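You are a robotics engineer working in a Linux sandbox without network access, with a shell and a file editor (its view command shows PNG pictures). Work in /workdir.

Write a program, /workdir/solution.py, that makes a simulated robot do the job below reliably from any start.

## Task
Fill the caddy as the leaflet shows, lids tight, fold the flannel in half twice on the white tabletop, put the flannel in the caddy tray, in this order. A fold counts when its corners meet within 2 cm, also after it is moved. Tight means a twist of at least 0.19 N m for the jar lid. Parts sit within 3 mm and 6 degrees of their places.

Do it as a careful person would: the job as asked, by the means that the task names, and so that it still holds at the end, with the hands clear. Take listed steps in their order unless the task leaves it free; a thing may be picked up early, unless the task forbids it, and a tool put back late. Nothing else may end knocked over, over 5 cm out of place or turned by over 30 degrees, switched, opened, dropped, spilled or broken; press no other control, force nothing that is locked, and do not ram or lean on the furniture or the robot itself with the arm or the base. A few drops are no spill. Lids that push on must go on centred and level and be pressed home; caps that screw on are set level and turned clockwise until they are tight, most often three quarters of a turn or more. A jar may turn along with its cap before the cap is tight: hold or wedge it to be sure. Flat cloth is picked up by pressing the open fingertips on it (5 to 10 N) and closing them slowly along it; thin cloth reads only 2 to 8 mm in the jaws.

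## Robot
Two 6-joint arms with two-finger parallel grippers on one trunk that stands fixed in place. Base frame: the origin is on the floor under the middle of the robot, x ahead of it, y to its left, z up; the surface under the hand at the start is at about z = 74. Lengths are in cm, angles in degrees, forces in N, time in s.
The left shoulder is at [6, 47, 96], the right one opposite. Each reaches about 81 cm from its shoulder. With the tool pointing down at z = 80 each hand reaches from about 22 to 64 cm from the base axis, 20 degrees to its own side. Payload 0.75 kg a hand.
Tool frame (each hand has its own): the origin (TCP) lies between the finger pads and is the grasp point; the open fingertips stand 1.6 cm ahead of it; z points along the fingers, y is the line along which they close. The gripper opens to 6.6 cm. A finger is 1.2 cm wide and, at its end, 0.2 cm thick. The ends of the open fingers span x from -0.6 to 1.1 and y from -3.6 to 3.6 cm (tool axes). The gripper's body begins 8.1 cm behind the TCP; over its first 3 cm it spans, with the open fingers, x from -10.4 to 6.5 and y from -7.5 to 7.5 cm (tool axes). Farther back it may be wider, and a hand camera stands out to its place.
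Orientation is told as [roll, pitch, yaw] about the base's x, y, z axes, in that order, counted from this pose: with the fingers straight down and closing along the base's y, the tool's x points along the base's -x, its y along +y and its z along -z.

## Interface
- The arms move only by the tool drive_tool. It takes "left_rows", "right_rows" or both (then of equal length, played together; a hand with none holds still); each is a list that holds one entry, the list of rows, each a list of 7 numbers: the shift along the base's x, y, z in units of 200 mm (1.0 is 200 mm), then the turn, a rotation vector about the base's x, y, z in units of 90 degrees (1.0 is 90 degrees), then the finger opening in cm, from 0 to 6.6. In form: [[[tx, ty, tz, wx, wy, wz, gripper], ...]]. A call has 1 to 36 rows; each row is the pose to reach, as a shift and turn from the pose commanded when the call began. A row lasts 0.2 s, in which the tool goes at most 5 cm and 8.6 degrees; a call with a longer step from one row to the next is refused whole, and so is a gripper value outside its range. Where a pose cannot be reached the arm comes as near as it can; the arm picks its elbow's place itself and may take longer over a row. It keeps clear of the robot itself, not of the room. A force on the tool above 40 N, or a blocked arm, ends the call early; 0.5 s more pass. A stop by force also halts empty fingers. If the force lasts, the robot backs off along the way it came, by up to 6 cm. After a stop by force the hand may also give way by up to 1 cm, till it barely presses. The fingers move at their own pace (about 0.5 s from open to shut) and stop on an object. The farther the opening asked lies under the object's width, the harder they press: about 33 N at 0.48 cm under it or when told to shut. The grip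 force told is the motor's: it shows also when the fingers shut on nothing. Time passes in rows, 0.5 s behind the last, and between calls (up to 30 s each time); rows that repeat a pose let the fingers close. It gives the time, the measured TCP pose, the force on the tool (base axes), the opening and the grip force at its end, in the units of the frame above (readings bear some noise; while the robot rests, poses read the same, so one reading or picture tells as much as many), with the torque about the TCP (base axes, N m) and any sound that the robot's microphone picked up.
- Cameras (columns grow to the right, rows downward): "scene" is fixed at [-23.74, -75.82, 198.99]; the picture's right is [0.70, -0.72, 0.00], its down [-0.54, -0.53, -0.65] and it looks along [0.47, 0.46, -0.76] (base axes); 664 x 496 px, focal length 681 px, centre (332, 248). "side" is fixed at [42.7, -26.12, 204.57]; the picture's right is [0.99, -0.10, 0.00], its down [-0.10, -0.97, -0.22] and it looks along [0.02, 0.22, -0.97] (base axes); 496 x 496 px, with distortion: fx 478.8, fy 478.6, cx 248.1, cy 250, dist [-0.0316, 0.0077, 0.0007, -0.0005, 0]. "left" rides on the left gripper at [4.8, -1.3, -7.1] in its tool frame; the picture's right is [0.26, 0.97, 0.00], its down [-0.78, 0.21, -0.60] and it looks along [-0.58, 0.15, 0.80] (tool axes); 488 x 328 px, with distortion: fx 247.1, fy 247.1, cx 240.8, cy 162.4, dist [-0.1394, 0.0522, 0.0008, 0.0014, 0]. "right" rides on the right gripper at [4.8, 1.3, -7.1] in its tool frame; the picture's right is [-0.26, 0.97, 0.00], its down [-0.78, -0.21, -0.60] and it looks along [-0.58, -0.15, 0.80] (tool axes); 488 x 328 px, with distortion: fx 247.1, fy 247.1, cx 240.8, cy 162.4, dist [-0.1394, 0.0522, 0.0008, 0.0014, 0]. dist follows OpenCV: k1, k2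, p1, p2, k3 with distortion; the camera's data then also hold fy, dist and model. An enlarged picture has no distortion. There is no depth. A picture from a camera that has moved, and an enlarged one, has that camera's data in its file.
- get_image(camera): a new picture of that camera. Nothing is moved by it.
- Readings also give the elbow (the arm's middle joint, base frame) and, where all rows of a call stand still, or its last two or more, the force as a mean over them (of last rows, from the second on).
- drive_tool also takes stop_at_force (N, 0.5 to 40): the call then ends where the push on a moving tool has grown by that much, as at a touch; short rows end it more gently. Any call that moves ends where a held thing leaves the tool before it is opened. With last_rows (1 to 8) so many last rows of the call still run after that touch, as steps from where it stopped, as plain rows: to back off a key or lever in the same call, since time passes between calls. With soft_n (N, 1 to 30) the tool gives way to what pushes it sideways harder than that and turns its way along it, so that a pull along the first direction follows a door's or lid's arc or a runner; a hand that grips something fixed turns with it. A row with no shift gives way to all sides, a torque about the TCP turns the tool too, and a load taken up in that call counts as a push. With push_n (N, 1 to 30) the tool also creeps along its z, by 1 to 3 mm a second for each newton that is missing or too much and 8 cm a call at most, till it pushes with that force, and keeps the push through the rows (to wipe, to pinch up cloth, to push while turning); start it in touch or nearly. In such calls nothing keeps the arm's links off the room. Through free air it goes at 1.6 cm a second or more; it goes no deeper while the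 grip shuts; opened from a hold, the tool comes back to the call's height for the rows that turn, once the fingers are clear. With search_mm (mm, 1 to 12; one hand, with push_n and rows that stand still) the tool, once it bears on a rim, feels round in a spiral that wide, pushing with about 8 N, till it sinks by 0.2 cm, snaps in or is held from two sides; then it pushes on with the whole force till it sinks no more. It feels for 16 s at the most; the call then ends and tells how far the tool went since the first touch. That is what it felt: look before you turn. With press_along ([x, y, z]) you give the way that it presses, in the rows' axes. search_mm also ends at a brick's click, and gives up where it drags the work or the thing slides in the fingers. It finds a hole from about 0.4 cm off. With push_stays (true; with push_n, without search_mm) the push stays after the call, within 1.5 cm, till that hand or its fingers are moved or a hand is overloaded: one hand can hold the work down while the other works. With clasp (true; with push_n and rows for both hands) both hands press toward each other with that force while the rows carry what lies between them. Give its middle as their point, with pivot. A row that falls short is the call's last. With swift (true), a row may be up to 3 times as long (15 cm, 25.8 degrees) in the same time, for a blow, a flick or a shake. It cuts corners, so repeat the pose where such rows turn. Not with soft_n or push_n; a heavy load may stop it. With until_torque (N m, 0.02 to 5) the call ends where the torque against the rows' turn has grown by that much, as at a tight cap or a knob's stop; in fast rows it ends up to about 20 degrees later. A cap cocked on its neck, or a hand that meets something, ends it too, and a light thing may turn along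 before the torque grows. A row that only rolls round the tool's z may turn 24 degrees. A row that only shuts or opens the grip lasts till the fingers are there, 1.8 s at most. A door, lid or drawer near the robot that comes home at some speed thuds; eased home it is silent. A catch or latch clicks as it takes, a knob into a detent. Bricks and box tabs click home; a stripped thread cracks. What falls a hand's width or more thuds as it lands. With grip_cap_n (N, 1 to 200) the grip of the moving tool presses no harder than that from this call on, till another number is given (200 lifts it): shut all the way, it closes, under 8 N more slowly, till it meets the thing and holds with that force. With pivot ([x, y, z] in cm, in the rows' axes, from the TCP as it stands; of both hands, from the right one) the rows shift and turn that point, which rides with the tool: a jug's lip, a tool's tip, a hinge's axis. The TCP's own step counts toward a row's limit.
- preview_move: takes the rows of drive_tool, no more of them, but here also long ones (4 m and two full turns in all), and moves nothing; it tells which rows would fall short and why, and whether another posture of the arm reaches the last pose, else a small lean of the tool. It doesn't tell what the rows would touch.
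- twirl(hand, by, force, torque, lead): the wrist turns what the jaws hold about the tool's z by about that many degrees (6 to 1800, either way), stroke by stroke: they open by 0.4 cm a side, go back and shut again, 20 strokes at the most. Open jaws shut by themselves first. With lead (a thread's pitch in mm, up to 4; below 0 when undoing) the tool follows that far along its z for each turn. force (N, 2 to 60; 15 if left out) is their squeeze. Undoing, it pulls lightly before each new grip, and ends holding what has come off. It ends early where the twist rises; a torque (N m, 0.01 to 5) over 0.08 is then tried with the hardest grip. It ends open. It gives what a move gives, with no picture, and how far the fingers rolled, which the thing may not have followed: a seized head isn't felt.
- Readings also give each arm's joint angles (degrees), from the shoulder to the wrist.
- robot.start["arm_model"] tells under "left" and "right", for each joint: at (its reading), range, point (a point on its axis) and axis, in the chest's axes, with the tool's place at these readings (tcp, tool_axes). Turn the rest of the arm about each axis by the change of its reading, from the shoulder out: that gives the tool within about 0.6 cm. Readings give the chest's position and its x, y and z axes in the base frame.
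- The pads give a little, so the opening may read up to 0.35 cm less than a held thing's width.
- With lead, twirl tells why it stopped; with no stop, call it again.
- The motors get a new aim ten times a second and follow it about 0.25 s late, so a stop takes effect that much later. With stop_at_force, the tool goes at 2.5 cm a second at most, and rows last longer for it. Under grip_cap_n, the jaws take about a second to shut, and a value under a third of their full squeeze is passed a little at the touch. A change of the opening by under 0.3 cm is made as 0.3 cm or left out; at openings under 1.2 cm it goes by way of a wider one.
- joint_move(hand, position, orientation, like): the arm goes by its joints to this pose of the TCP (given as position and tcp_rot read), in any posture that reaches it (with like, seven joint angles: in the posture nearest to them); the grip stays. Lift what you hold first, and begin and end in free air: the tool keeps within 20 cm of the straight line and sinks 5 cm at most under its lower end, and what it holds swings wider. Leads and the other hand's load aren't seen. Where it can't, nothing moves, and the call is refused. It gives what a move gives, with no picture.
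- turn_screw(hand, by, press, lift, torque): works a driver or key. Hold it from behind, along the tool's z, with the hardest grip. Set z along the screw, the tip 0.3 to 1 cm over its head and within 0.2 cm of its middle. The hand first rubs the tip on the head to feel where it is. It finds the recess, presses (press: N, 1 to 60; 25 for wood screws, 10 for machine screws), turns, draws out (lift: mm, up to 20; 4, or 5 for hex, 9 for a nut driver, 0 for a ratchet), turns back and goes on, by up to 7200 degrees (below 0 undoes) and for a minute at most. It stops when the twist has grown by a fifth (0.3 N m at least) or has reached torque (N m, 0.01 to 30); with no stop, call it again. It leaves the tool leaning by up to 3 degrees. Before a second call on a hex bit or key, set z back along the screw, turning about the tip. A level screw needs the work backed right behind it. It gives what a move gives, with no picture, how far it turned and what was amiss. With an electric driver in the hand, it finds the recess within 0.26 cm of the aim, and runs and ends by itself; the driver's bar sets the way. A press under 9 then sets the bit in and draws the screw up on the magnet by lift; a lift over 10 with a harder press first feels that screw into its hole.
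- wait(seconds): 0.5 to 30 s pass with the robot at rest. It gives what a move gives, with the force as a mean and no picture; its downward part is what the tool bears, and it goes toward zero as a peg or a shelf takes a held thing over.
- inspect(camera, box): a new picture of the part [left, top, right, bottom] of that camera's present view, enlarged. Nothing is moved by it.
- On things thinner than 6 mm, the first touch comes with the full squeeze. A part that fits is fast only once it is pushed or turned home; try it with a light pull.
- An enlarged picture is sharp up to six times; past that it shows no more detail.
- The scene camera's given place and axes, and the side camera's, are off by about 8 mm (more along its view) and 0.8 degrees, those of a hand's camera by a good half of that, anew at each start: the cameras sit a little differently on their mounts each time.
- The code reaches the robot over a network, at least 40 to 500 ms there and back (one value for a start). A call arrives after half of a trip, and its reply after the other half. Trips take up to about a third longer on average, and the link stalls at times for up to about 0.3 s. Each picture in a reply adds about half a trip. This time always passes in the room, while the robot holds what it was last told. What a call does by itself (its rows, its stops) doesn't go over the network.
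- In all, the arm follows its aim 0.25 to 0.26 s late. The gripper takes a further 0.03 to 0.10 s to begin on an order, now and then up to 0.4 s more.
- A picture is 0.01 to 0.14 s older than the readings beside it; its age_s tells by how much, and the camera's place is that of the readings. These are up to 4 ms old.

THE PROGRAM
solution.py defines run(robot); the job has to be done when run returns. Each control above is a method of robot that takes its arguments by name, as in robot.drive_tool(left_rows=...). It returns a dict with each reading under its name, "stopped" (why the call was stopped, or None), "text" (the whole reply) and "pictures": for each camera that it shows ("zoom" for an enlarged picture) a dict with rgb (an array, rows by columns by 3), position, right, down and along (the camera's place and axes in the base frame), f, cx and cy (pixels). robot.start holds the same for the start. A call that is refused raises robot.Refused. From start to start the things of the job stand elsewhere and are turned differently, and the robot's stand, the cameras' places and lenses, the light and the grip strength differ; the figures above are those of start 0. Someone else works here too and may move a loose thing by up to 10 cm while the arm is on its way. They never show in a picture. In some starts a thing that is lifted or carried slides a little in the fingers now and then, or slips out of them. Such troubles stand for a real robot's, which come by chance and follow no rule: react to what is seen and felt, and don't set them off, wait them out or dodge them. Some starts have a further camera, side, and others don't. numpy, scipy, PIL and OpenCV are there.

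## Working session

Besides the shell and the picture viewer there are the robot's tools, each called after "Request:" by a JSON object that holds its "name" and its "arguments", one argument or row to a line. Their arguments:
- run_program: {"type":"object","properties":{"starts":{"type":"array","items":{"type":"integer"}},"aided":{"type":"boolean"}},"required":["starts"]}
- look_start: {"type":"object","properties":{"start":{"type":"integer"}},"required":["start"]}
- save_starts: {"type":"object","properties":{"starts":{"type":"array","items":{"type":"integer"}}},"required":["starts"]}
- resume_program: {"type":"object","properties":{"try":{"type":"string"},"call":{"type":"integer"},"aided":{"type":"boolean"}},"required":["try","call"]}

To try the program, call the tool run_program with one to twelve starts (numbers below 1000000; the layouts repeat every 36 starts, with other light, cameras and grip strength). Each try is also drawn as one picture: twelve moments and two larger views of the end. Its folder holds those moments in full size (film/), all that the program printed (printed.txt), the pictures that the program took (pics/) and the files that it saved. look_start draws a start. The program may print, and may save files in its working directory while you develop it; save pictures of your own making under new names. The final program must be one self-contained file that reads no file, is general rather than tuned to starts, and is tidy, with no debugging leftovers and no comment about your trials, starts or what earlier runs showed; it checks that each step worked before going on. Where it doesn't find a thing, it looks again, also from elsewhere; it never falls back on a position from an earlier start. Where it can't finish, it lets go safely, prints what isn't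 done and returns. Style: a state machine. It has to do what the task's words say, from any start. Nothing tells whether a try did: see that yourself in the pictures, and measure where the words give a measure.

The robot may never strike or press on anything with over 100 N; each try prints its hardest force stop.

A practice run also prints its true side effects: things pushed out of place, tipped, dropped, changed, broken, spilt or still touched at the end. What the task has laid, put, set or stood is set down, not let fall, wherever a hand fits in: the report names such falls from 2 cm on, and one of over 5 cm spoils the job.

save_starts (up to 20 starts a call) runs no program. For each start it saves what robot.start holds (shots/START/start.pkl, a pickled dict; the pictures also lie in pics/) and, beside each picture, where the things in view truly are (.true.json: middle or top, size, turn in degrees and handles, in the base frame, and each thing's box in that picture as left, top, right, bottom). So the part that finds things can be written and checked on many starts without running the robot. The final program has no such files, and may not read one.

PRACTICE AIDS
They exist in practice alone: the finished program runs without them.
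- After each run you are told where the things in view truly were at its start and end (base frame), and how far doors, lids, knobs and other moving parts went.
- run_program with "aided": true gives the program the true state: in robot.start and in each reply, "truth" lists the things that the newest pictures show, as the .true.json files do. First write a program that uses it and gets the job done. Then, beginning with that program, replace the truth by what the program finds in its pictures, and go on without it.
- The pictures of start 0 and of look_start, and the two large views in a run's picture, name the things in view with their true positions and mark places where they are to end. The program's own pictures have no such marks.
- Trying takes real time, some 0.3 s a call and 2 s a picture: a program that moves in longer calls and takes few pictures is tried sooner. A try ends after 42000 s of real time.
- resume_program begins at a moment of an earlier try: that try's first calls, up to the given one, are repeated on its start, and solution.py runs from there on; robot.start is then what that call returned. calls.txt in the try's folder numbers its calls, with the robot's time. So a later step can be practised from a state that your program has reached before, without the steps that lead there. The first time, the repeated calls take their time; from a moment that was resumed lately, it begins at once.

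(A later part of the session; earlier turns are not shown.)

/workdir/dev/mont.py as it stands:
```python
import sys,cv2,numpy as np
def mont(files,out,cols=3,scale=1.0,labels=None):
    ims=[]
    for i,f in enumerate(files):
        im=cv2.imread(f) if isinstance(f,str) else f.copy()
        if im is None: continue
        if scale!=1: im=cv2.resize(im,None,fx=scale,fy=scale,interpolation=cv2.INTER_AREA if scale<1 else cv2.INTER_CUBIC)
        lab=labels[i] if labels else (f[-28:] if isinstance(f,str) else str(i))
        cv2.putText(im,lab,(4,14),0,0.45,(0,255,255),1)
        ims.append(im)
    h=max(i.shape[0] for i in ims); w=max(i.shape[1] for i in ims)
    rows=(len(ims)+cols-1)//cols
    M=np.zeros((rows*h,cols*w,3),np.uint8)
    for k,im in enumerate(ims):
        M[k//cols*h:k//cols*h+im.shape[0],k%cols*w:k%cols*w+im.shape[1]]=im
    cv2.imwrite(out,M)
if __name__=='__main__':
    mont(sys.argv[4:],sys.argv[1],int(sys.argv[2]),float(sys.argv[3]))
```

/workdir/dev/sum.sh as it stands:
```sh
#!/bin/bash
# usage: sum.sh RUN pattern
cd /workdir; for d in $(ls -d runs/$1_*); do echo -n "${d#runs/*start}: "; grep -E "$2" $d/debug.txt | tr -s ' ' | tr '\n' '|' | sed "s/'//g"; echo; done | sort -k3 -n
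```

Request:
{"name": "run_program", "arguments": {
  "starts": [33,69,105,141,177,213],
  "aided": true
}}

```text
start 33: the program ran to its end; ended at 217 s after 100 calls; force stops 0; side effects: none; picture: runs/041_start33/film.png
truly, at the start (base frame, cm): caddy middle [46.9, -31.0, 75.5], turned 70.0 degrees; soaking jar middle [32.6, 28.0, 76.8], turned -9.0 degrees; ring sieve middle [32.9, 40.0, 76.3], turned 20.0 degrees; silver wash bottle middle [48.6, 54.4, 78.5], turned 135.0 degrees; eye loupe middle [44.2, 34.2, 76.2], turned -122.0 degrees; ring brush middle [26.3, 32.2, 78.5], turned -59.0 degrees; jar lid middle [54.0, 41.6, 74.7], turned 42.0 degrees; bottle cap middle [50.0, 23.3, 75.0], turned -127.0 degrees; flannel middle [47.0, 6.3, 74.2], its own corners [[30.8, 19.1, 74.1], [33.7, -9.3, 74.3], [63.2, -6.6, 74.1], [60.5, 21.9, 74.1]], 97% lying open; white tabletop top [56.2, 7.5, 74.0], turned -90.0 degrees; caddy tray top [42.6, -29.5, 74.8], turned 70.0 degrees
truly, at the end (base frame, cm): caddy middle [46.9, -31.0, 75.5], turned 70.0 degrees; soaking jar middle [32.6, 28.0, 76.8], turned -9.0 degrees; ring sieve middle [32.9, 40.0, 76.3], turned 20.0 degrees; silver wash bottle middle [48.6, 54.4, 78.5], turned 135.0 degrees; eye loupe middle [44.2, 34.2, 76.2], turned -122.0 degrees; ring brush middle [26.3, 32.2, 78.5], turned -59.0 degrees; jar lid middle [54.0, 41.6, 74.7], turned 42.0 degrees; bottle cap middle [50.0, 23.3, 75.0], turned -127.0 degrees; flannel middle [41.9, -27.8, 75.4], its own corners [[50.8, -23.2, 75.2], [51.7, -24.4, 75.0], [51.7, -24.7, 74.9], [49.8, -24.4, 75.5]], 26% lying open; white tabletop top [56.2, 7.5, 74.0], turned -90.0 degrees; caddy tray top [42.6, -29.5, 74.8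], turned 70.0 degrees

start 69: the program ran to its end; ended at 179 s after 88 calls; force stops 0; side effects: none; picture: runs/041_start69/film.png
truly, at the start (base frame, cm): caddy middle [46.9, -31.1, 75.5], turned 70.0 degrees; soaking jar middle [32.6, 27.9, 76.8], turned -9.0 degrees; ring sieve middle [32.9, 40.0, 76.3], turned 20.0 degrees; silver wash bottle middle [48.6, 54.3, 78.5], turned 135.0 degrees; eye loupe middle [44.2, 34.2, 76.2], turned -122.0 degrees; ring brush middle [26.3, 32.2, 78.5], turned -59.0 degrees; jar lid middle [54.0, 41.6, 74.7], turned 42.0 degrees; bottle cap middle [50.0, 23.3, 75.0], turned -127.0 degrees; flannel middle [47.0, 6.3, 74.2], its own corners [[30.8, 19.1, 74.1], [33.6, -9.3, 74.3], [63.2, -6.6, 74.1], [60.5, 21.9, 74.1]], 97% lying open; white tabletop top [56.2, 7.5, 74.0], turned -90.0 degrees; caddy tray top [42.6, -29.5, 74.8], turned 70.0 degrees
truly, at the end (base frame, cm): caddy middle [46.9, -31.1, 75.5], turned 70.0 degrees; soaking jar middle [32.6, 27.9, 76.8], turned -9.0 degrees; ring sieve middle [32.9, 40.0, 76.3], turned 20.0 degrees; silver wash bottle middle [48.6, 54.3, 78.5], turned 135.0 degrees; eye loupe middle [44.2, 34.2, 76.2], turned -122.0 degrees; ring brush middle [26.3, 32.2, 78.5], turned -59.0 degrees; jar lid middle [54.0, 41.6, 74.7], turned 42.0 degrees; bottle cap middle [50.0, 23.3, 75.0], turned -127.0 degrees; flannel middle [34.7, -0.9, 74.4], its own corners [[39.2, -9.9, 74.2], [38.5, -10.4, 74.1], [37.3, -10.4, 74.1], [39.2, -9.8, 74.3]], 27% lying open; white tabletop top [56.2, 7.5, 74.0], turned -90.0 degrees; caddy tray top [42.6, -29.5, 74.8], turned 70.0 degrees

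start 105: the program ran to its end; ended at 208 s after 87 calls; force stops 0; side effects: none; picture: runs/041_start105/film.png
truly, at the start (base frame, cm): caddy middle [46.9, -31.1, 75.5], turned 70.0 degrees; soaking jar middle [32.6, 27.9, 76.8], turned -9.0 degrees; ring sieve middle [32.9, 40.0, 76.3], turned 20.0 degrees; silver wash bottle middle [48.6, 54.3, 78.5], turned 135.0 degrees; eye loupe middle [44.2, 34.2, 76.2], turned -122.0 degrees; ring brush middle [26.3, 32.2, 78.5], turned -59.0 degrees; jar lid middle [54.0, 41.6, 74.7], turned 42.0 degrees; bottle cap middle [50.0, 23.3, 75.0], turned -127.0 degrees; flannel middle [47.0, 6.3, 74.2], its own corners [[30.8, 19.1, 74.1], [33.6, -9.3, 74.3], [63.2, -6.6, 74.1], [60.5, 21.9, 74.1]], 97% lying open; white tabletop top [56.2, 7.5, 74.0], turned -90.0 degrees; caddy tray top [42.6, -29.5, 74.8], turned 70.0 degrees
truly, at the end (base frame, cm): caddy middle [46.9, -31.1, 75.5], turned 70.0 degrees; soaking jar middle [32.6, 27.9, 76.8], turned -9.0 degrees; ring sieve middle [32.9, 40.0, 76.3], turned 20.0 degrees; silver wash bottle middle [48.6, 54.3, 78.5], turned 135.0 degrees; eye loupe middle [44.2, 34.2, 76.2], turned -122.0 degrees; ring brush middle [26.3, 32.2, 78.5], turned -59.0 degrees; jar lid middle [54.0, 41.6, 74.7], turned 42.0 degrees; bottle cap middle [50.0, 23.3, 75.0], turned -127.0 degrees; flannel middle [42.5, -26.8, 75.6], its own corners [[52.0, -23.0, 75.9], [52.5, -23.6, 75.2], [52.3, -26.1, 74.9], [51.3, -24.4, 75.5]], 23% lying open; white tabletop top [56.2, 7.5, 74.0], turned -90.0 degrees; caddy tray top [42.6, -29.5, 74.8], turned 70.0 degrees

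start 141: the program ran to its end; ended at 220 s after 88 calls; force stops 0; side effects: none; picture: runs/041_start141/film.png
truly, at the start (base frame, cm): caddy middle [46.9, -31.1, 75.5], turned 70.0 degrees; soaking jar middle [32.6, 27.9, 76.8], turned -9.0 degrees; ring sieve middle [32.9, 40.0, 76.3], turned 20.0 degrees; silver wash bottle middle [48.6, 54.3, 78.5], turned 135.0 degrees; eye loupe middle [44.2, 34.2, 76.2], turned -122.0 degrees; ring brush middle [26.3, 32.2, 78.5], turned -59.0 degrees; jar lid middle [54.0, 41.6, 74.7], turned 42.0 degrees; bottle cap middle [50.0, 23.3, 75.0], turned -127.0 degrees; flannel middle [47.0, 6.3, 74.2], its own corners [[30.8, 19.1, 74.1], [33.6, -9.3, 74.3], [63.2, -6.6, 74.1], [60.5, 21.9, 74.1]], 97% lying open; white tabletop top [56.2, 7.5, 74.0], turned -90.0 degrees; caddy tray top [42.6, -29.5, 74.8], turned 70.0 degrees
truly, at the end (base frame, cm): caddy middle [46.9, -31.1, 75.5], turned 70.0 degrees; soaking jar middle [32.6, 27.9, 76.8], turned -9.0 degrees; ring sieve middle [32.9, 40.0, 76.3], turned 20.0 degrees; silver wash bottle middle [48.6, 54.3, 78.5], turned 135.0 degrees; eye loupe middle [44.2, 34.2, 76.2], turned -122.0 degrees; ring brush middle [26.3, 32.2, 78.5], turned -59.0 degrees; jar lid middle [54.0, 41.6, 74.7], turned 42.0 degrees; bottle cap middle [50.0, 23.3, 75.0], turned -127.0 degrees; flannel middle [43.1, -21.1, 76.8], its own corners [[47.3, -15.1, 74.1], [45.8, -14.0, 74.1], [44.2, -18.1, 76.1], [44.4, -21.7, 75.2]], 21% lying open; white tabletop top [56.2, 7.5, 74.0], turned -90.0 degrees; caddy tray top [42.6, -29.5, 74.8], turned 70.0 degrees

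start 177: the program ran to its end; ended at 203 s after 94 calls; force stops 0; side effects: none; picture: runs/041_start177/film.png
truly, at the start (base frame, cm): caddy middle [46.9, -31.1, 75.5], turned 70.0 degrees; soaking jar middle [32.6, 27.9, 76.8], turned -9.0 degrees; ring sieve middle [32.9, 40.0, 76.3], turned 20.0 degrees; silver wash bottle middle [48.6, 54.3, 78.5], turned 135.0 degrees; eye loupe middle [44.2, 34.2, 76.2], turned -122.0 degrees; ring brush middle [26.3, 32.2, 78.5], turned -59.0 degrees; jar lid middle [54.0, 41.6, 74.7], turned 42.0 degrees; bottle cap middle [50.0, 23.3, 75.0], turned -127.0 degrees; flannel middle [47.0, 6.3, 74.2], its own corners [[30.8, 19.1, 74.1], [33.6, -9.3, 74.3], [63.2, -6.6, 74.1], [60.5, 21.9, 74.1]], 97% lying open; white tabletop top [56.2, 7.5, 74.0], turned -90.0 degrees; caddy tray top [42.6, -29.5, 74.8], turned 70.0 degrees
truly, at the end (base frame, cm): caddy middle [46.9, -31.1, 75.5], turned 70.0 degrees; soaking jar middle [32.6, 27.9, 76.8], turned -9.0 degrees; ring sieve middle [32.9, 40.0, 76.3], turned 20.0 degrees; silver wash bottle middle [48.6, 54.3, 78.5], turned 135.0 degrees; eye loupe middle [44.2, 34.2, 76.2], turned -122.0 degrees; ring brush middle [26.3, 32.2, 78.5], turned -59.0 degrees; jar lid middle [54.0, 41.6, 74.7], turned 42.0 degrees; bottle cap middle [50.0, 23.3, 75.0], turned -127.0 degrees; flannel middle [39.5, -26.0, 76.9], its own corners [[47.1, -21.0, 77.1], [44.1, -22.2, 75.4], [45.7, -27.3, 76.0], [44.9, -18.0, 77.5]], 17% lying open; white tabletop top [56.2, 7.5, 74.0], turned -90.0 degrees; caddy tray top [42.6, -29.5, 74.8], turned 70.0 degrees

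start 213: the program ran to its end; ended at 217 s after 93 calls; force stops 0; side effects: none; picture: runs/041_start213/film.png
truly, at the start (base frame, cm): caddy middle [46.9, -31.0, 75.5], turned 70.0 degrees; soaking jar middle [32.6, 28.0, 76.8], turned -9.0 degrees; ring sieve middle [32.9, 40.0, 76.3], turned 20.0 degrees; silver wash bottle middle [48.6, 54.4, 78.5], turned 135.0 degrees; eye loupe middle [44.2, 34.2, 76.2], turned -122.0 degrees; ring brush middle [26.3, 32.2, 78.5], turned -59.0 degrees; jar lid middle [54.0, 41.6, 74.7], turned 42.0 degrees; bottle cap middle [50.0, 23.3, 75.0], turned -127.0 degrees; flannel middle [47.0, 6.3, 74.2], its own corners [[30.8, 19.1, 74.1], [33.7, -9.3, 74.3], [63.2, -6.6, 74.1], [60.5, 21.9, 74.1]], 97% lying open; white tabletop top [56.2, 7.5, 74.0], turned -90.0 degrees; caddy tray top [42.6, -29.5, 74.8], turned 70.0 degrees
truly, at the end (base frame, cm): caddy middle [46.9, -31.1, 75.5], turned 70.0 degrees; soaking jar middle [32.6, 28.0, 76.8], turned -9.0 degrees; ring sieve middle [32.9, 40.0, 76.3], turned 20.0 degrees; silver wash bottle middle [48.6, 54.4, 78.5], turned 135.0 degrees; eye loupe middle [44.2, 34.2, 76.2], turned -122.0 degrees; ring brush middle [26.3, 32.2, 78.5], turned -59.0 degrees; jar lid middle [54.0, 41.6, 74.7], turned 42.0 degrees; bottle cap middle [50.0, 23.3, 75.0], turned -127.0 degrees; flannel middle [34.6, -0.2, 74.5], its own corners [[38.9, -9.5, 74.3], [39.0, -9.5, 74.2], [37.8, -8.8, 74.1], [38.3, -9.3, 74.5]], 26% lying open; white tabletop top [56.2, 7.5, 74.0], turned -90.0 degrees; caddy tray top [42.6, -29.5, 74.8], turned 70.0 degrees
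```

```bash
cd /workdir && dev/sum.sh 041 'VAR|GAP1|FOLD2|CARRY|Trouble|Error'; for s in 33 69 105 141 177 213; do ls runs/041_start$s/*.jpg | wc -l; done; python3 dev/mont.py view/m.png 7 0.42 $(for s in 33 69 105 141 177 213; do for n in t0 t3 t4 c0 c1 c2 c4; do f=runs/041_start$s/$n.jpg; [ -f $f ] && echo $f || echo runs/041_start$s/t0.jpg; done; done)
```

```text
213: VAR 0|GAP1 [[0.6, 0.1, 0.2], [0.6, -0.0, 0.2]] z [0.1 0.1 0.3 0.3]|FOLD2 L0.24 L0.67 [-3.1 3.6 4.2 -2.9] R0.29 [-4.7 -5.4 -5. -5.2] END -1.4/0.4 -0.1/-0.0 -0.7/0.0 s1.44|CARRY L0.00 grip -1.3/0.5 -0.1/-0.0 -0.7/0.1 s1.39 up -1.3/0.5 -0.1/-0.0 -0.7/0.1 s1.39 R0.00 bit -1.3/0.5 -0.1/-0.0 -0.7/0.1 s1.39 [-14. -13.9 -13.8 -13.6] END 0.2/1.4 -0.0/0.1 -0.1/0.7 s1.39|
177: VAR 1|GAP1 [[0.7, 0.1, 0.2], [0.8, -0.0, 0.1]] z [0.1 0.1 0.2 0.3]|FOLD2 L0.19 L0.80 [-4.4 4.8 5.2 -5.2] R0.25 [-3.4 -4.4 -4.9 -7.7] END -1.8/-0.4 0.9/-0.5 6.7/7.6 s11.66|CARRY L0.34 grip -1.8/-0.4 1.0/-0.3 5.8/8.8 s11.96 up -1.8/0.4 0.9/-0.6 9.0/7.3 s12.84 R0.34 bit -1.3/1.0 1.2/-1.4 9.7/4.9 s11.75 [-7.1 -8.3 -8. -8.4] END -4.2/-3.2 2.2/-2.4 4.2/0.7 s9.45|
105: VAR 2|GAP1 [[0.7, -0.0, 0.1], [0.5, 0.1, 0.1]] z [0.1 0.1 0.3 0.2]|FOLD2 L0.39 [-1.2 1.2 1.4 -1.4] R0.28 [-7.5 -8.9 -9.5 -7.9] END -2.8/-1.0 1.4/0.1 -0.2/0.3 s4.33|CARRY L0.39 grip -2.8/-1.0 1.2/0.5 -0.5/0.4 s4.20 up -3.0/-0.5 1.2/0.3 -0.3/0.5 s4.20 R0.62 bit -2.9/-1.2 1.0/0.6 -0.2/1.1 s4.30 [-4.6 -6.8 -7.4 -5.4] END -2.4/-0.7 0.4/0.7 -1.2/0.9 s3.27|
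141: VAR 3|GAP1 [[0.6, -0.0, 0.2], [0.4, 0.1, 0.1]] z [0.1 0.1 0.3 0.3]|FOLD2 L0.48 [-2.5 3. 3.1 -2.5] R0.31 [-6.1 -7.7 -7.9 -6.5] END -1.9/0.2 0.8/0.0 -0.3/0.8 s2.77|CARRY L0.44 grip -1.9/0.0 0.8/0.3 -0.3/0.9 s2.70 up -1.8/0.6 0.8/0.1 -0.1/0.8 s2.62 R0.20 bit -1.8/0.6 0.8/0.1 0.9/0.3 s2.68 [-14.1 -14.1 -14.1 -9.6] END -4.4/0.1 -0.5/-1.8 -7.7/-1.3 s7.90|
33: VAR 4|GAP1 [[0.7, 0.1, 0.2], [0.4, -0.0, 0.2]] z [0.1 0.1 0.3 0.3]|FOLD2 L0.27 L0.29 L0.29 [-4.7 6.3 6. -4.4] R0.71 [-4.7 -5.2 -6.5 -6.1] END -0.5/-0.2 1.4/1.3 1.4/1.5 s2.56|CARRY L0.27 grip -0.4/-0.3 1.4/1.4 1.3/1.7 s2.58 up -0.5/-0.2 1.4/1.3 1.3/1.7 s2.59 R0.29 bit -0.5/-0.3 1.4/1.4 0.3/2.1 s2.53 [-7.3 -7.2 -7.9 -6. ] END -0.3/-0.1 0.8/1.3 -0.6/1.8 s2.01|
69: VAR 5|GAP1 [[0.6, -0.1, 0.1], [0.3, -0.0, 0.1]] z [0.1 0.1 0.2 0.2]|FOLD2 L0.36 [-3.5 3.4 3.6 -3.5] R0.32 [-4.5 -5. -4.9 -4.8] END -1.2/-0.2 0.6/0.6 0.7/0.7 s2.10|CARRY L0.00 grip -1.2/-0.2 0.6/0.6 0.6/0.7 s2.00 up -1.2/-0.2 0.6/0.6 0.6/0.7 s2.00 R0.00 bit -1.2/-0.2 0.6/0.6 0.6/0.7 s2.00 [-14.3 -14.3 -14.2 -14.1] END -0.4/1.1 0.7/-0.5 0.8/-0.5 s2.00|
7
7
7
7
7
7
```

View /workdir/view/m.png

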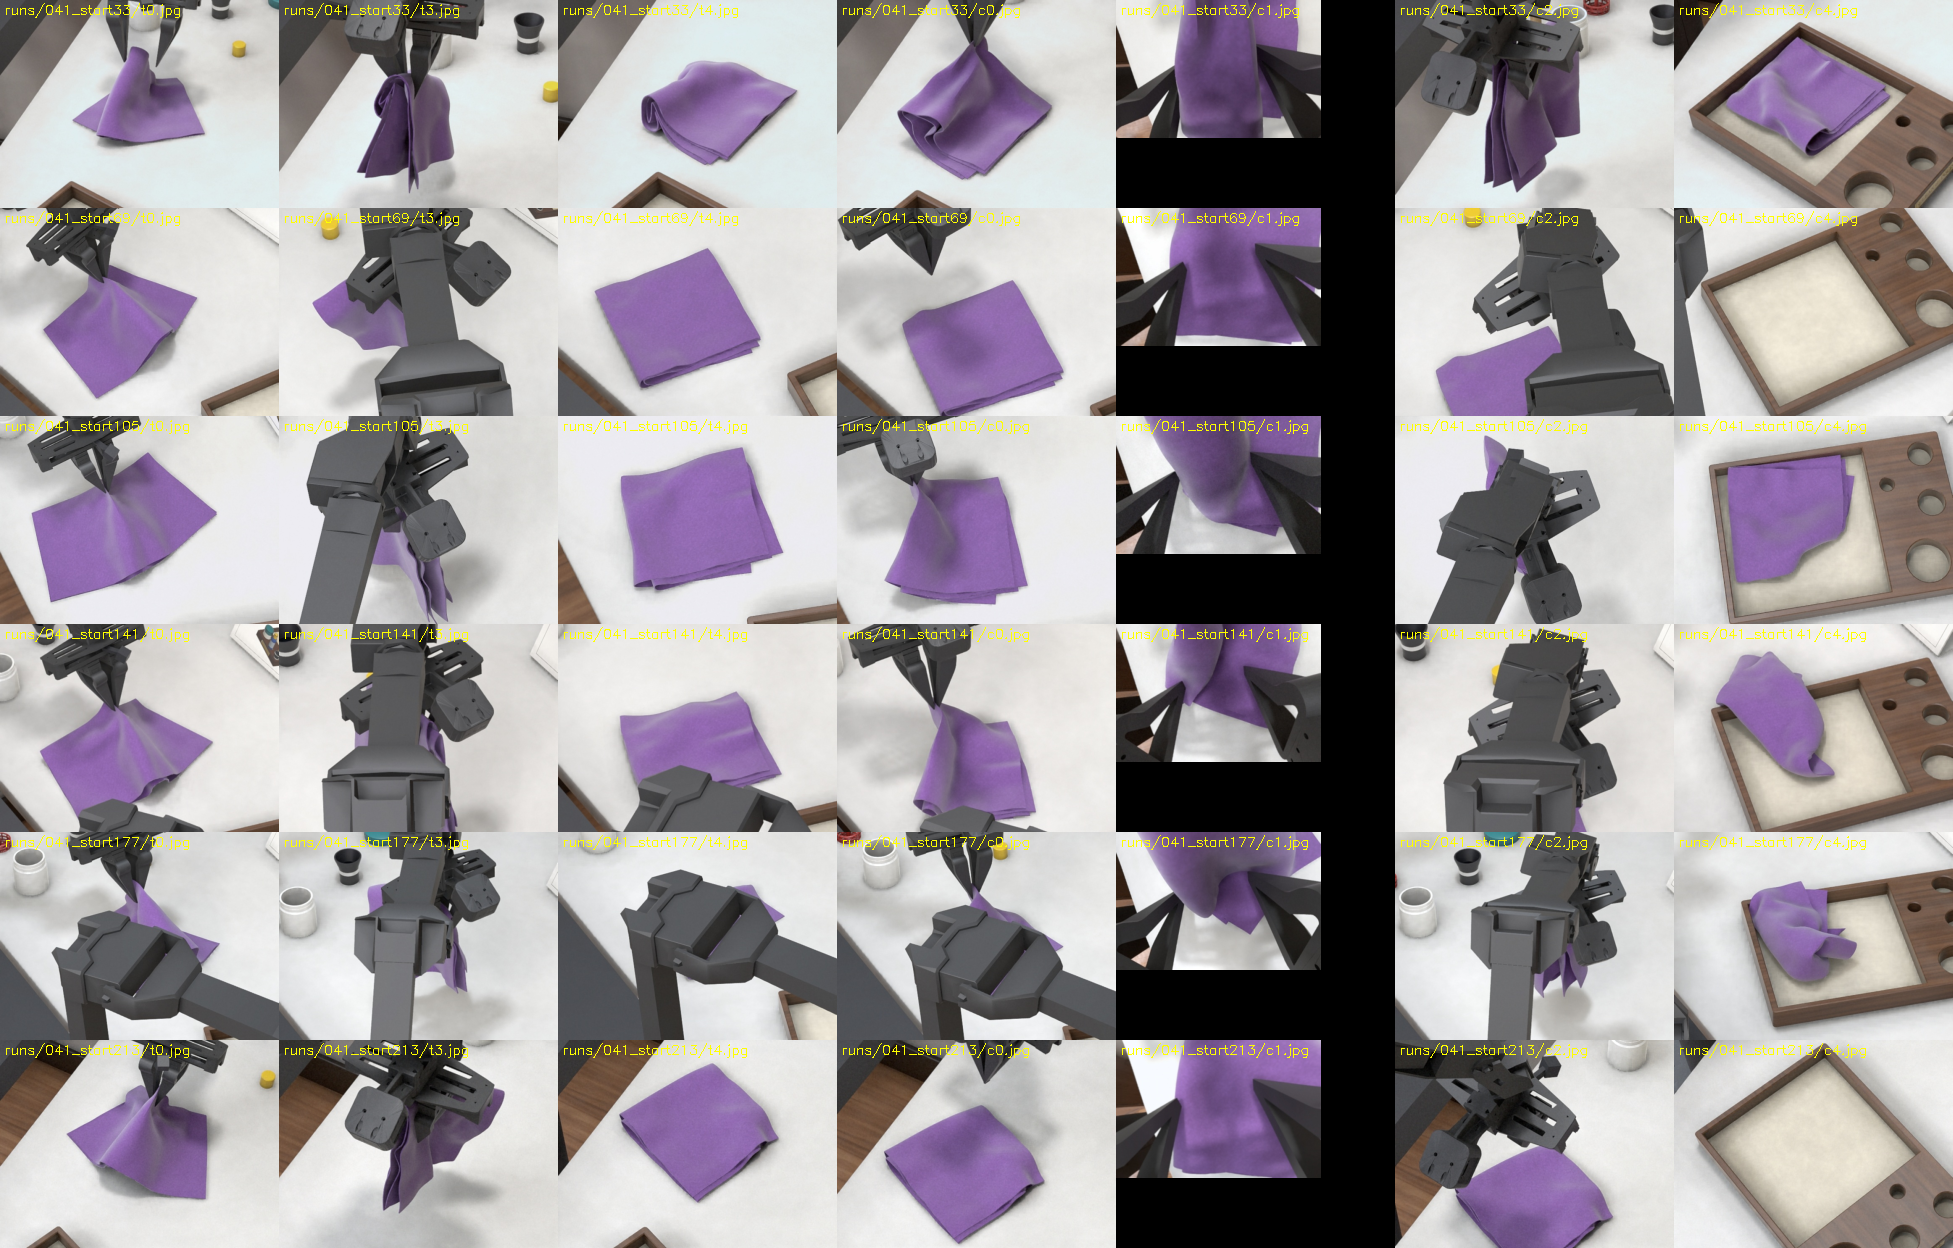

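```bash
cd /workdir; dev/sum.sh 040 'VAR|RUCK|FOLD2'; cat dev/exp26.py; sed -n 59,76p dev/cl3.py; sed -n 1,6p dev/cl1.py; grep -n "def taut" -A4 dev/cl2.py
```

```text
105: VAR 0|RUCK [-1.2 0.7 1. -1.2] [-1.1 0.5 0.8 -1.1]|FOLD2 R0.25 [-0.6 0.7 0.6 -0.6] [-11.1 -14.7 -13.1 -12.9] laid -0.9/7.2 -1.2/3.8 -3.0/6.8 s7.42 open -0.8/7.3 -1.2/3.8 -3.0/6.8 s7.42 END -0.8/7.3 -1.2/3.8 -3.0/6.8 s7.42|
69: VAR 1|RUCK [0. 0. 0. 0.] [0. 0. 0. 0.]|FOLD2 R0.47 [-1.4 1.8 2. -2.5] [-14.3 -13.9 -13.5 -12.9] laid -0.2/1.5 -0.1/-2.8 -3.1/-2.7 s5.08 open -0.2/1.5 -0.0/-2.9 -3.0/-2.8 s5.14 END -0.2/1.5 -0.0/-2.9 -3.0/-2.8 s5.14|
33: VAR 2|RUCK [-2.4 1.3 1.4 -2.4] [-2.2 1.3 1.4 -2.2]|FOLD2 R0.36 [-0.9 1.6 1.6 -1.8] [-12.6 -10.5 -10.5 -11.8] laid 1.0/0.1 0.7/-3.7 -1.2/-3.8 s4.54 open 1.0/0.1 0.6/-3.7 -1.3/-3.9 s4.61 END 1.0/0.1 0.6/-3.7 -1.3/-3.9 s4.61|
VS=[(dict(p=1.0,w=4.5),dict()),(dict(p=1.6,w=5.5),dict(lam=10,w=3.2,under=.8)),(dict(p=2.4,w=6.6,F=2),dict(lam=42,w=3.0,under=.8))]
def main(robot):
    robot=Logged(robot); n=counter(); rig=Rig(robot); eyes=Eyes(rig); cached_calibration(robot,rig,eyes); k1,k2=VS[n%len(VS)]; dbg('VAR',n)
    C=fold_strip(robot,rig,eyes); v,end=fold_two(robot,rig,eyes,C,**k1); carry_spine(robot,rig,eyes,v,end,**k2)
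def fold_near(robot,rig,eyes,kind=0,xend=30,yend=1,w=4.0,mid=(39.5,1.5),off=0):
    L,Rr=rig.left,rig.right
    C=drag(robot,rig,eyes,27); lean=math.radians(14); both(rig,{k:shifted(k.pose,6*UP) for k in rig.arms})
    if kind:
        curl(robot,rig,eyes,C,kind); D=truec(robot,eyes); dbg('CURL',(D-C)[:2].round(1).tolist())
        fw=unit(at_height(np.cross(D[3]-D[2],UP),0)); C=D.copy(); C[0]=D[3]-29.7*fw; C[1]=D[2]-29.7*fw
    along=unit(at_height(C[3]+C[0]-C[2]-C[1],0))
    e={L:(C[3]+C[0])/2-3.3*along,Rr:(C[2]+C[1])/2+3.3*along}; RS={L:hand_rotation(heading(-along),lean),Rr:hand_rotation(heading(along),lean)}
    both(rig,{k:[tip_pose(RS[k],e[k]+10*UP)] for k in e}); a=pinch3(rig,{k:(RS[k],e[k]) for k in e},w,7)
    RS={L:hand_rotation(-math.pi/2,lean),Rr:hand_rotation(math.pi/2,lean)}; half=11.55+.1
    both(rig,{k:tip_pose(RS[k],a[k]+16*UP) for k in e},1.5)
    P={k:taut(np.array([xend,yend+s*half,74.15]),-X,18,14,.7) for k,s in ((L,1),(Rr,-1))}
    both(rig,{k:tip_pose(RS[k],P[k][0]+2*UP) for k in e},1.5); tips(rig,RS,P)
    rig.play({k:[k.q+k.lag]*4 for k in a},{k:[1,2,3,4] for k in a})
    both(rig,{k:shifted(k.pose,7*UP-X) for k in a},1.5)
    expect([[xend+13.5,yend+s*14.8,74] for s in (1,-1,-1,1)]); C=truec(robot,eyes); along=unit(at_height(C[3]+C[0]-C[2]-C[1],0)); G=np.array([C[3]-C[0],C[2]-C[1]]).round(1).tolist()
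    rotate_strip(rig,C.mean(0)-7*np.cross(along,UP),heading(along),np.array([*mid,74]),0,9,off); away(rig)
    C=truec(robot,eyes); dbg('GAP1',G,'z',(C[:,2]-74).round(1)); return C
X,Y=np.eye(3)[:2]
def truec(robot,eyes):
    eyes.look('scene'); T=robot.truth
    if not hasattr(eyes,'M'):
        c=[t for t in robot.start['truth'] if t['name']=='caddy'][0]; eyes.M=eyes.caddy@inverse(table_pose(*c['centre'][:2],c['yaw']))
    return carry(eyes.M,T['flannel']['own_corners'])
83:def taut(end,d,run,top,h,n=20,flat=1.5):
84-    u=np.linspace(0,1,n)[:,None]; P=end-(flat+(run-flat)*(1-u))*d+UP*(h+(top-h)*(1-u))
85-    return np.vstack([P,end+h*UP-flat*d/2,end+h*UP])
86-def hang2(rig,e,RS,w,F,end,d,z=74.15,h=.7,RS2=None,look=None,run=22,seq=None):
87-    L,Rr=rig.left,rig.right; half=length(e[L]-e[Rr])/2
```

```bash
cd /workdir && python3 dev/mont.py view/m.png 6 0.45 $(for n in t0 t3; do ls runs/040_*/$n.jpg; done)
```

```text
(no output)
```

View /workdir/view/m.png

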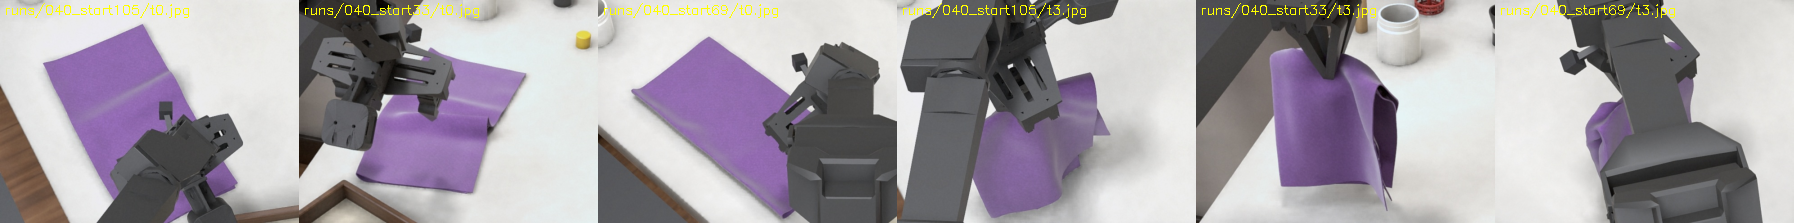

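```bash
cd /workdir && dev/sum.sh 038 'VAR|TENT|CARRY|FOLD2' | cut -c1-420; dev/sum.sh 039 'VAR|TENT|CARRY' | cut -c1-420; dev/sum.sh 040 'CARRY' | cut -c1-300;  sed -n 32,53p dev/cl3.py; sed -n 1,14p dev/cl4.py
```

```text
69: VAR 0|TENT L0.21 R0.30 [-8.8, -9.7, -7.7, -7.3] [[2.2, -1.3, 0.0], [0.0, 0.0, 0.0], [0.0, 1.1, 0.0], [0.7, 0.5, 0.4]] SPREAD 3.26|CARRY z0.17/-0.20 W0.93 hang 13.26 8.54 corners [[10.7, -1.1, -0.9], [13.4, 5.0, -0.9], [-3.0, -8.1, -0.0], [-6.4, -5.8, -0.0]] SPREAD 22.56|
105: VAR 1|TENT L0.20 R0.28 [-9.7, -9.5, -8.1, -8.3] [[0.8, -0.3, 0.2], [0.0, 0.0, 0.0], [-3.1, -0.1, 0.0], [-0.3, 0.7, 0.3]] SPREAD 3.91|CARRY z0.11/-0.23 W0.42 hang 13.12 5.5 corners [[-5.9, -8.1, 0.1], [-5.3, -6.8, -0.0], [-3.0, -3.9, -0.0], [-5.7, -8.8, 0.3]] SPREAD 5.61|
33: VAR 2|TENT L0.53 R0.29 [-6.5, -7.5, -7.9, -6.7] [[-0.4, -0.3, 0.1], [0.0, 0.0, 0.0], [-1.0, -0.5, -0.2], [-0.0, -0.4, 0.2]] SPREAD 1.14|CARRY z0.40/0.00 W0.35 hang 12.09 5.37 corners [[1.7, -7.7, -0.0], [-5.3, -5.2, 0.1], [-7.3, -3.5, -0.0], [1.6, -8.5, 1.6]] SPREAD 10.33|
69: VAR 0|TENT L0.21 R0.32 [-10.6, -10.5, -9.1, -9.0] [[2.5, -0.4, 0.0], [0.0, 0.0, 0.0], [0.8, -1.8, 0.0], [1.5, -1.6, 0.2]] SPREAD 2.53|CARRY L0.00 R0.70 hang 7.0 3.23 corners [[8.3, -7.5, -0.0], [8.8, -6.9, -0.0], [6.9, -6.7, -0.0], [6.9, -6.6, 0.5]] SPREAD 2.03|
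105: VAR 1|TENT L0.20 R0.00 [-13.3, -13.3, -13.1, -13.3] [[29.4, 0.4, 0.0], [0.0, 0.0, 0.0], [-0.0, -0.3, 0.2], [29.3, -0.1, 0.0]] SPREAD 29.41|
33: VAR 2|TENT L0.21 R0.29 [-9.3, -9.8, -8.3, -9.4] [[1.0, 1.3, 0.0], [0.0, 0.0, 0.0], [-2.4, 0.5, 0.0], [1.6, 2.1, 0.6]] SPREAD 4.35|CARRY L0.00 R0.00 hang 13.0 4.36 corners [[30.9, 4.3, -0.9], [29.4, 5.0, -0.9], [29.1, 7.4, -0.9], [31.7, 4.0, -0.4]] SPREAD 4.36|
105: 
33: 
69: CARRY R0.93 grip -0.4/1.4 0.3/-2.7 -2.6/-2.8 s4.81 [-15.8 -15.8 -13.9 -13.2] laid 0.9/0.4 -7.6/-7.4 0.1/-3.1 s11.60 open 0.9/0.4 -7.8/-7.4 -0.0/-3.2 s11.78 END 1.0/0.5 -7.7/-7.4 0.1/-3.2 s11.78|
def jaw_pose(R0,inner,o,w,tilt):
    """inner fingertip's low corner at inner; the outer finger lies toward o, lower by tilt"""
    R=turn(np.cross(UP,o)*tilt)@R0; s=np.sign(R[:,1]@o)
    c=min(([x,-s*(w/2+.1),1.6] for x in (-.6,.6)),key=lambda c:(R@c)[2]); mid=R@np.array([0,c[1],1.6])
    return frame(R,np.array([inner[0]-mid[0],inner[1]-mid[1],inner[2]-(R@c)[2]]))
def low_tip(arm,o):
    P=arm.pose; s=np.sign(P[:3,1]@o); return carry(P,[[x,s*(arm.width/2+.1),1.6] for x in (-.6,.6)])[:,2].min()
def hem(robot,eyes,rig,arm,R0,e,o,w=4.4,d=3.4,F=7,gap=0.0,top=9,touch=True,t=.23,name=None):
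    inner=at_height(e-d*o,74+t); zo=74.0; rig.move(arm,jaw_pose(R0,inner+4*UP,o,w,0),grip=w)
    if touch:
        h=[]
        for tilt,side,z in ((0,-o,74+t),(.09,o,74+.09*(w+.2))):
            P=jaw_pose(R0,at_height(inner,z),o,w,tilt); rig.move(arm,shifted(P,1.1*UP),pace=1.2); press_on(rig,{arm:arm.line(P,.4,least=4)},4); h.append(low_tip(arm,side)); rig.move(arm,shifted(arm.pose,.8*UP),pace=1.2)
        inner[2],zo=h
    def P(x): return jaw_pose(R0,inner,o,x,min(math.radians(top),math.atan((inner[2]-zo-gap)/(x+.2))))
    rig.move(arm,shifted(P(w),.7*UP),pace=1.2); rig.settle(arm,shifted(P(w),.6*UP),1.6,.07,2); press_on(rig,{arm:arm.line(P(w),.4,least=4)},F)
    log=['t%.2f'%(inner[2]-zo),'g%.2f/%.2f'%(low_tip(arm,-o)-inner[2],low_tip(arm,o)-zo)]
    ws=np.linspace(w,0,int(w/.35)+1)[1:]; cs=[pressed(arm,c,F) for c in arm.commands([arm.joints_for(P(x)) for x in ws])]
    if rig.play({arm:cs+cs[-1:]*2},{arm:ws}): log.append('stop'); rig.play({arm:cs[-1:]*5},{arm:0})
    log.append('W%.2f'%arm.width)
    if name: save(name,eyes.look(arm.side,carry(arm.pose,[0,0,.6]),4))
    return log
rad=math.radians
def zs(D): return (D[:,2]-74).round(1).tolist()
def edge_pinch(rig,arm,R0,e,o,w,d,zi,F=6,rise=0):
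    inner=at_height(e-d*o,74+zi); gap=w-d
    def P(x):
        zo=74.08+rise*np.clip((w-gap-.15-x)/1.0,0,1)
        return jaw_pose(R0,inner,o,x,float(np.clip(math.atan((inner[2]-zo)/(x+.2)),-rad(15)*min(1,x/1.5),rad(8))))
    rig.move(arm,shifted(P(w),8*UP),shifted(P(w),2.5*UP),grip=w); rig.settle(arm,shifted(P(w),1.5*UP),1.6,.1,2); press_on(rig,{arm:arm.line(P(w),.5,least=4)},F)
    ws=np.linspace(w,0,int(w/.35)+1)[1:]; cs=[pressed(arm,c,F) for c in arm.commands([arm.joints_for(P(x)) for x in ws])]
    if rig.play({arm:cs+cs[-1:]*2},{arm:ws}): rig.play({arm:cs[-1:]*5},{arm:0})
    return ['L%.2f'%arm.width]
def bite(rig,eyes,g,lf,leanr=33,wr=5.5,name=None):
    L,Rr=rig.left,rig.right; RR=hand_rotation(heading(-lf),rad(leanr),heading(lf)); back=-RR[:,2]
    rig.move(Rr,tip_pose(RR,g+14*back-4*lf),tip_pose(RR,g+6*back),grip=wr)
```

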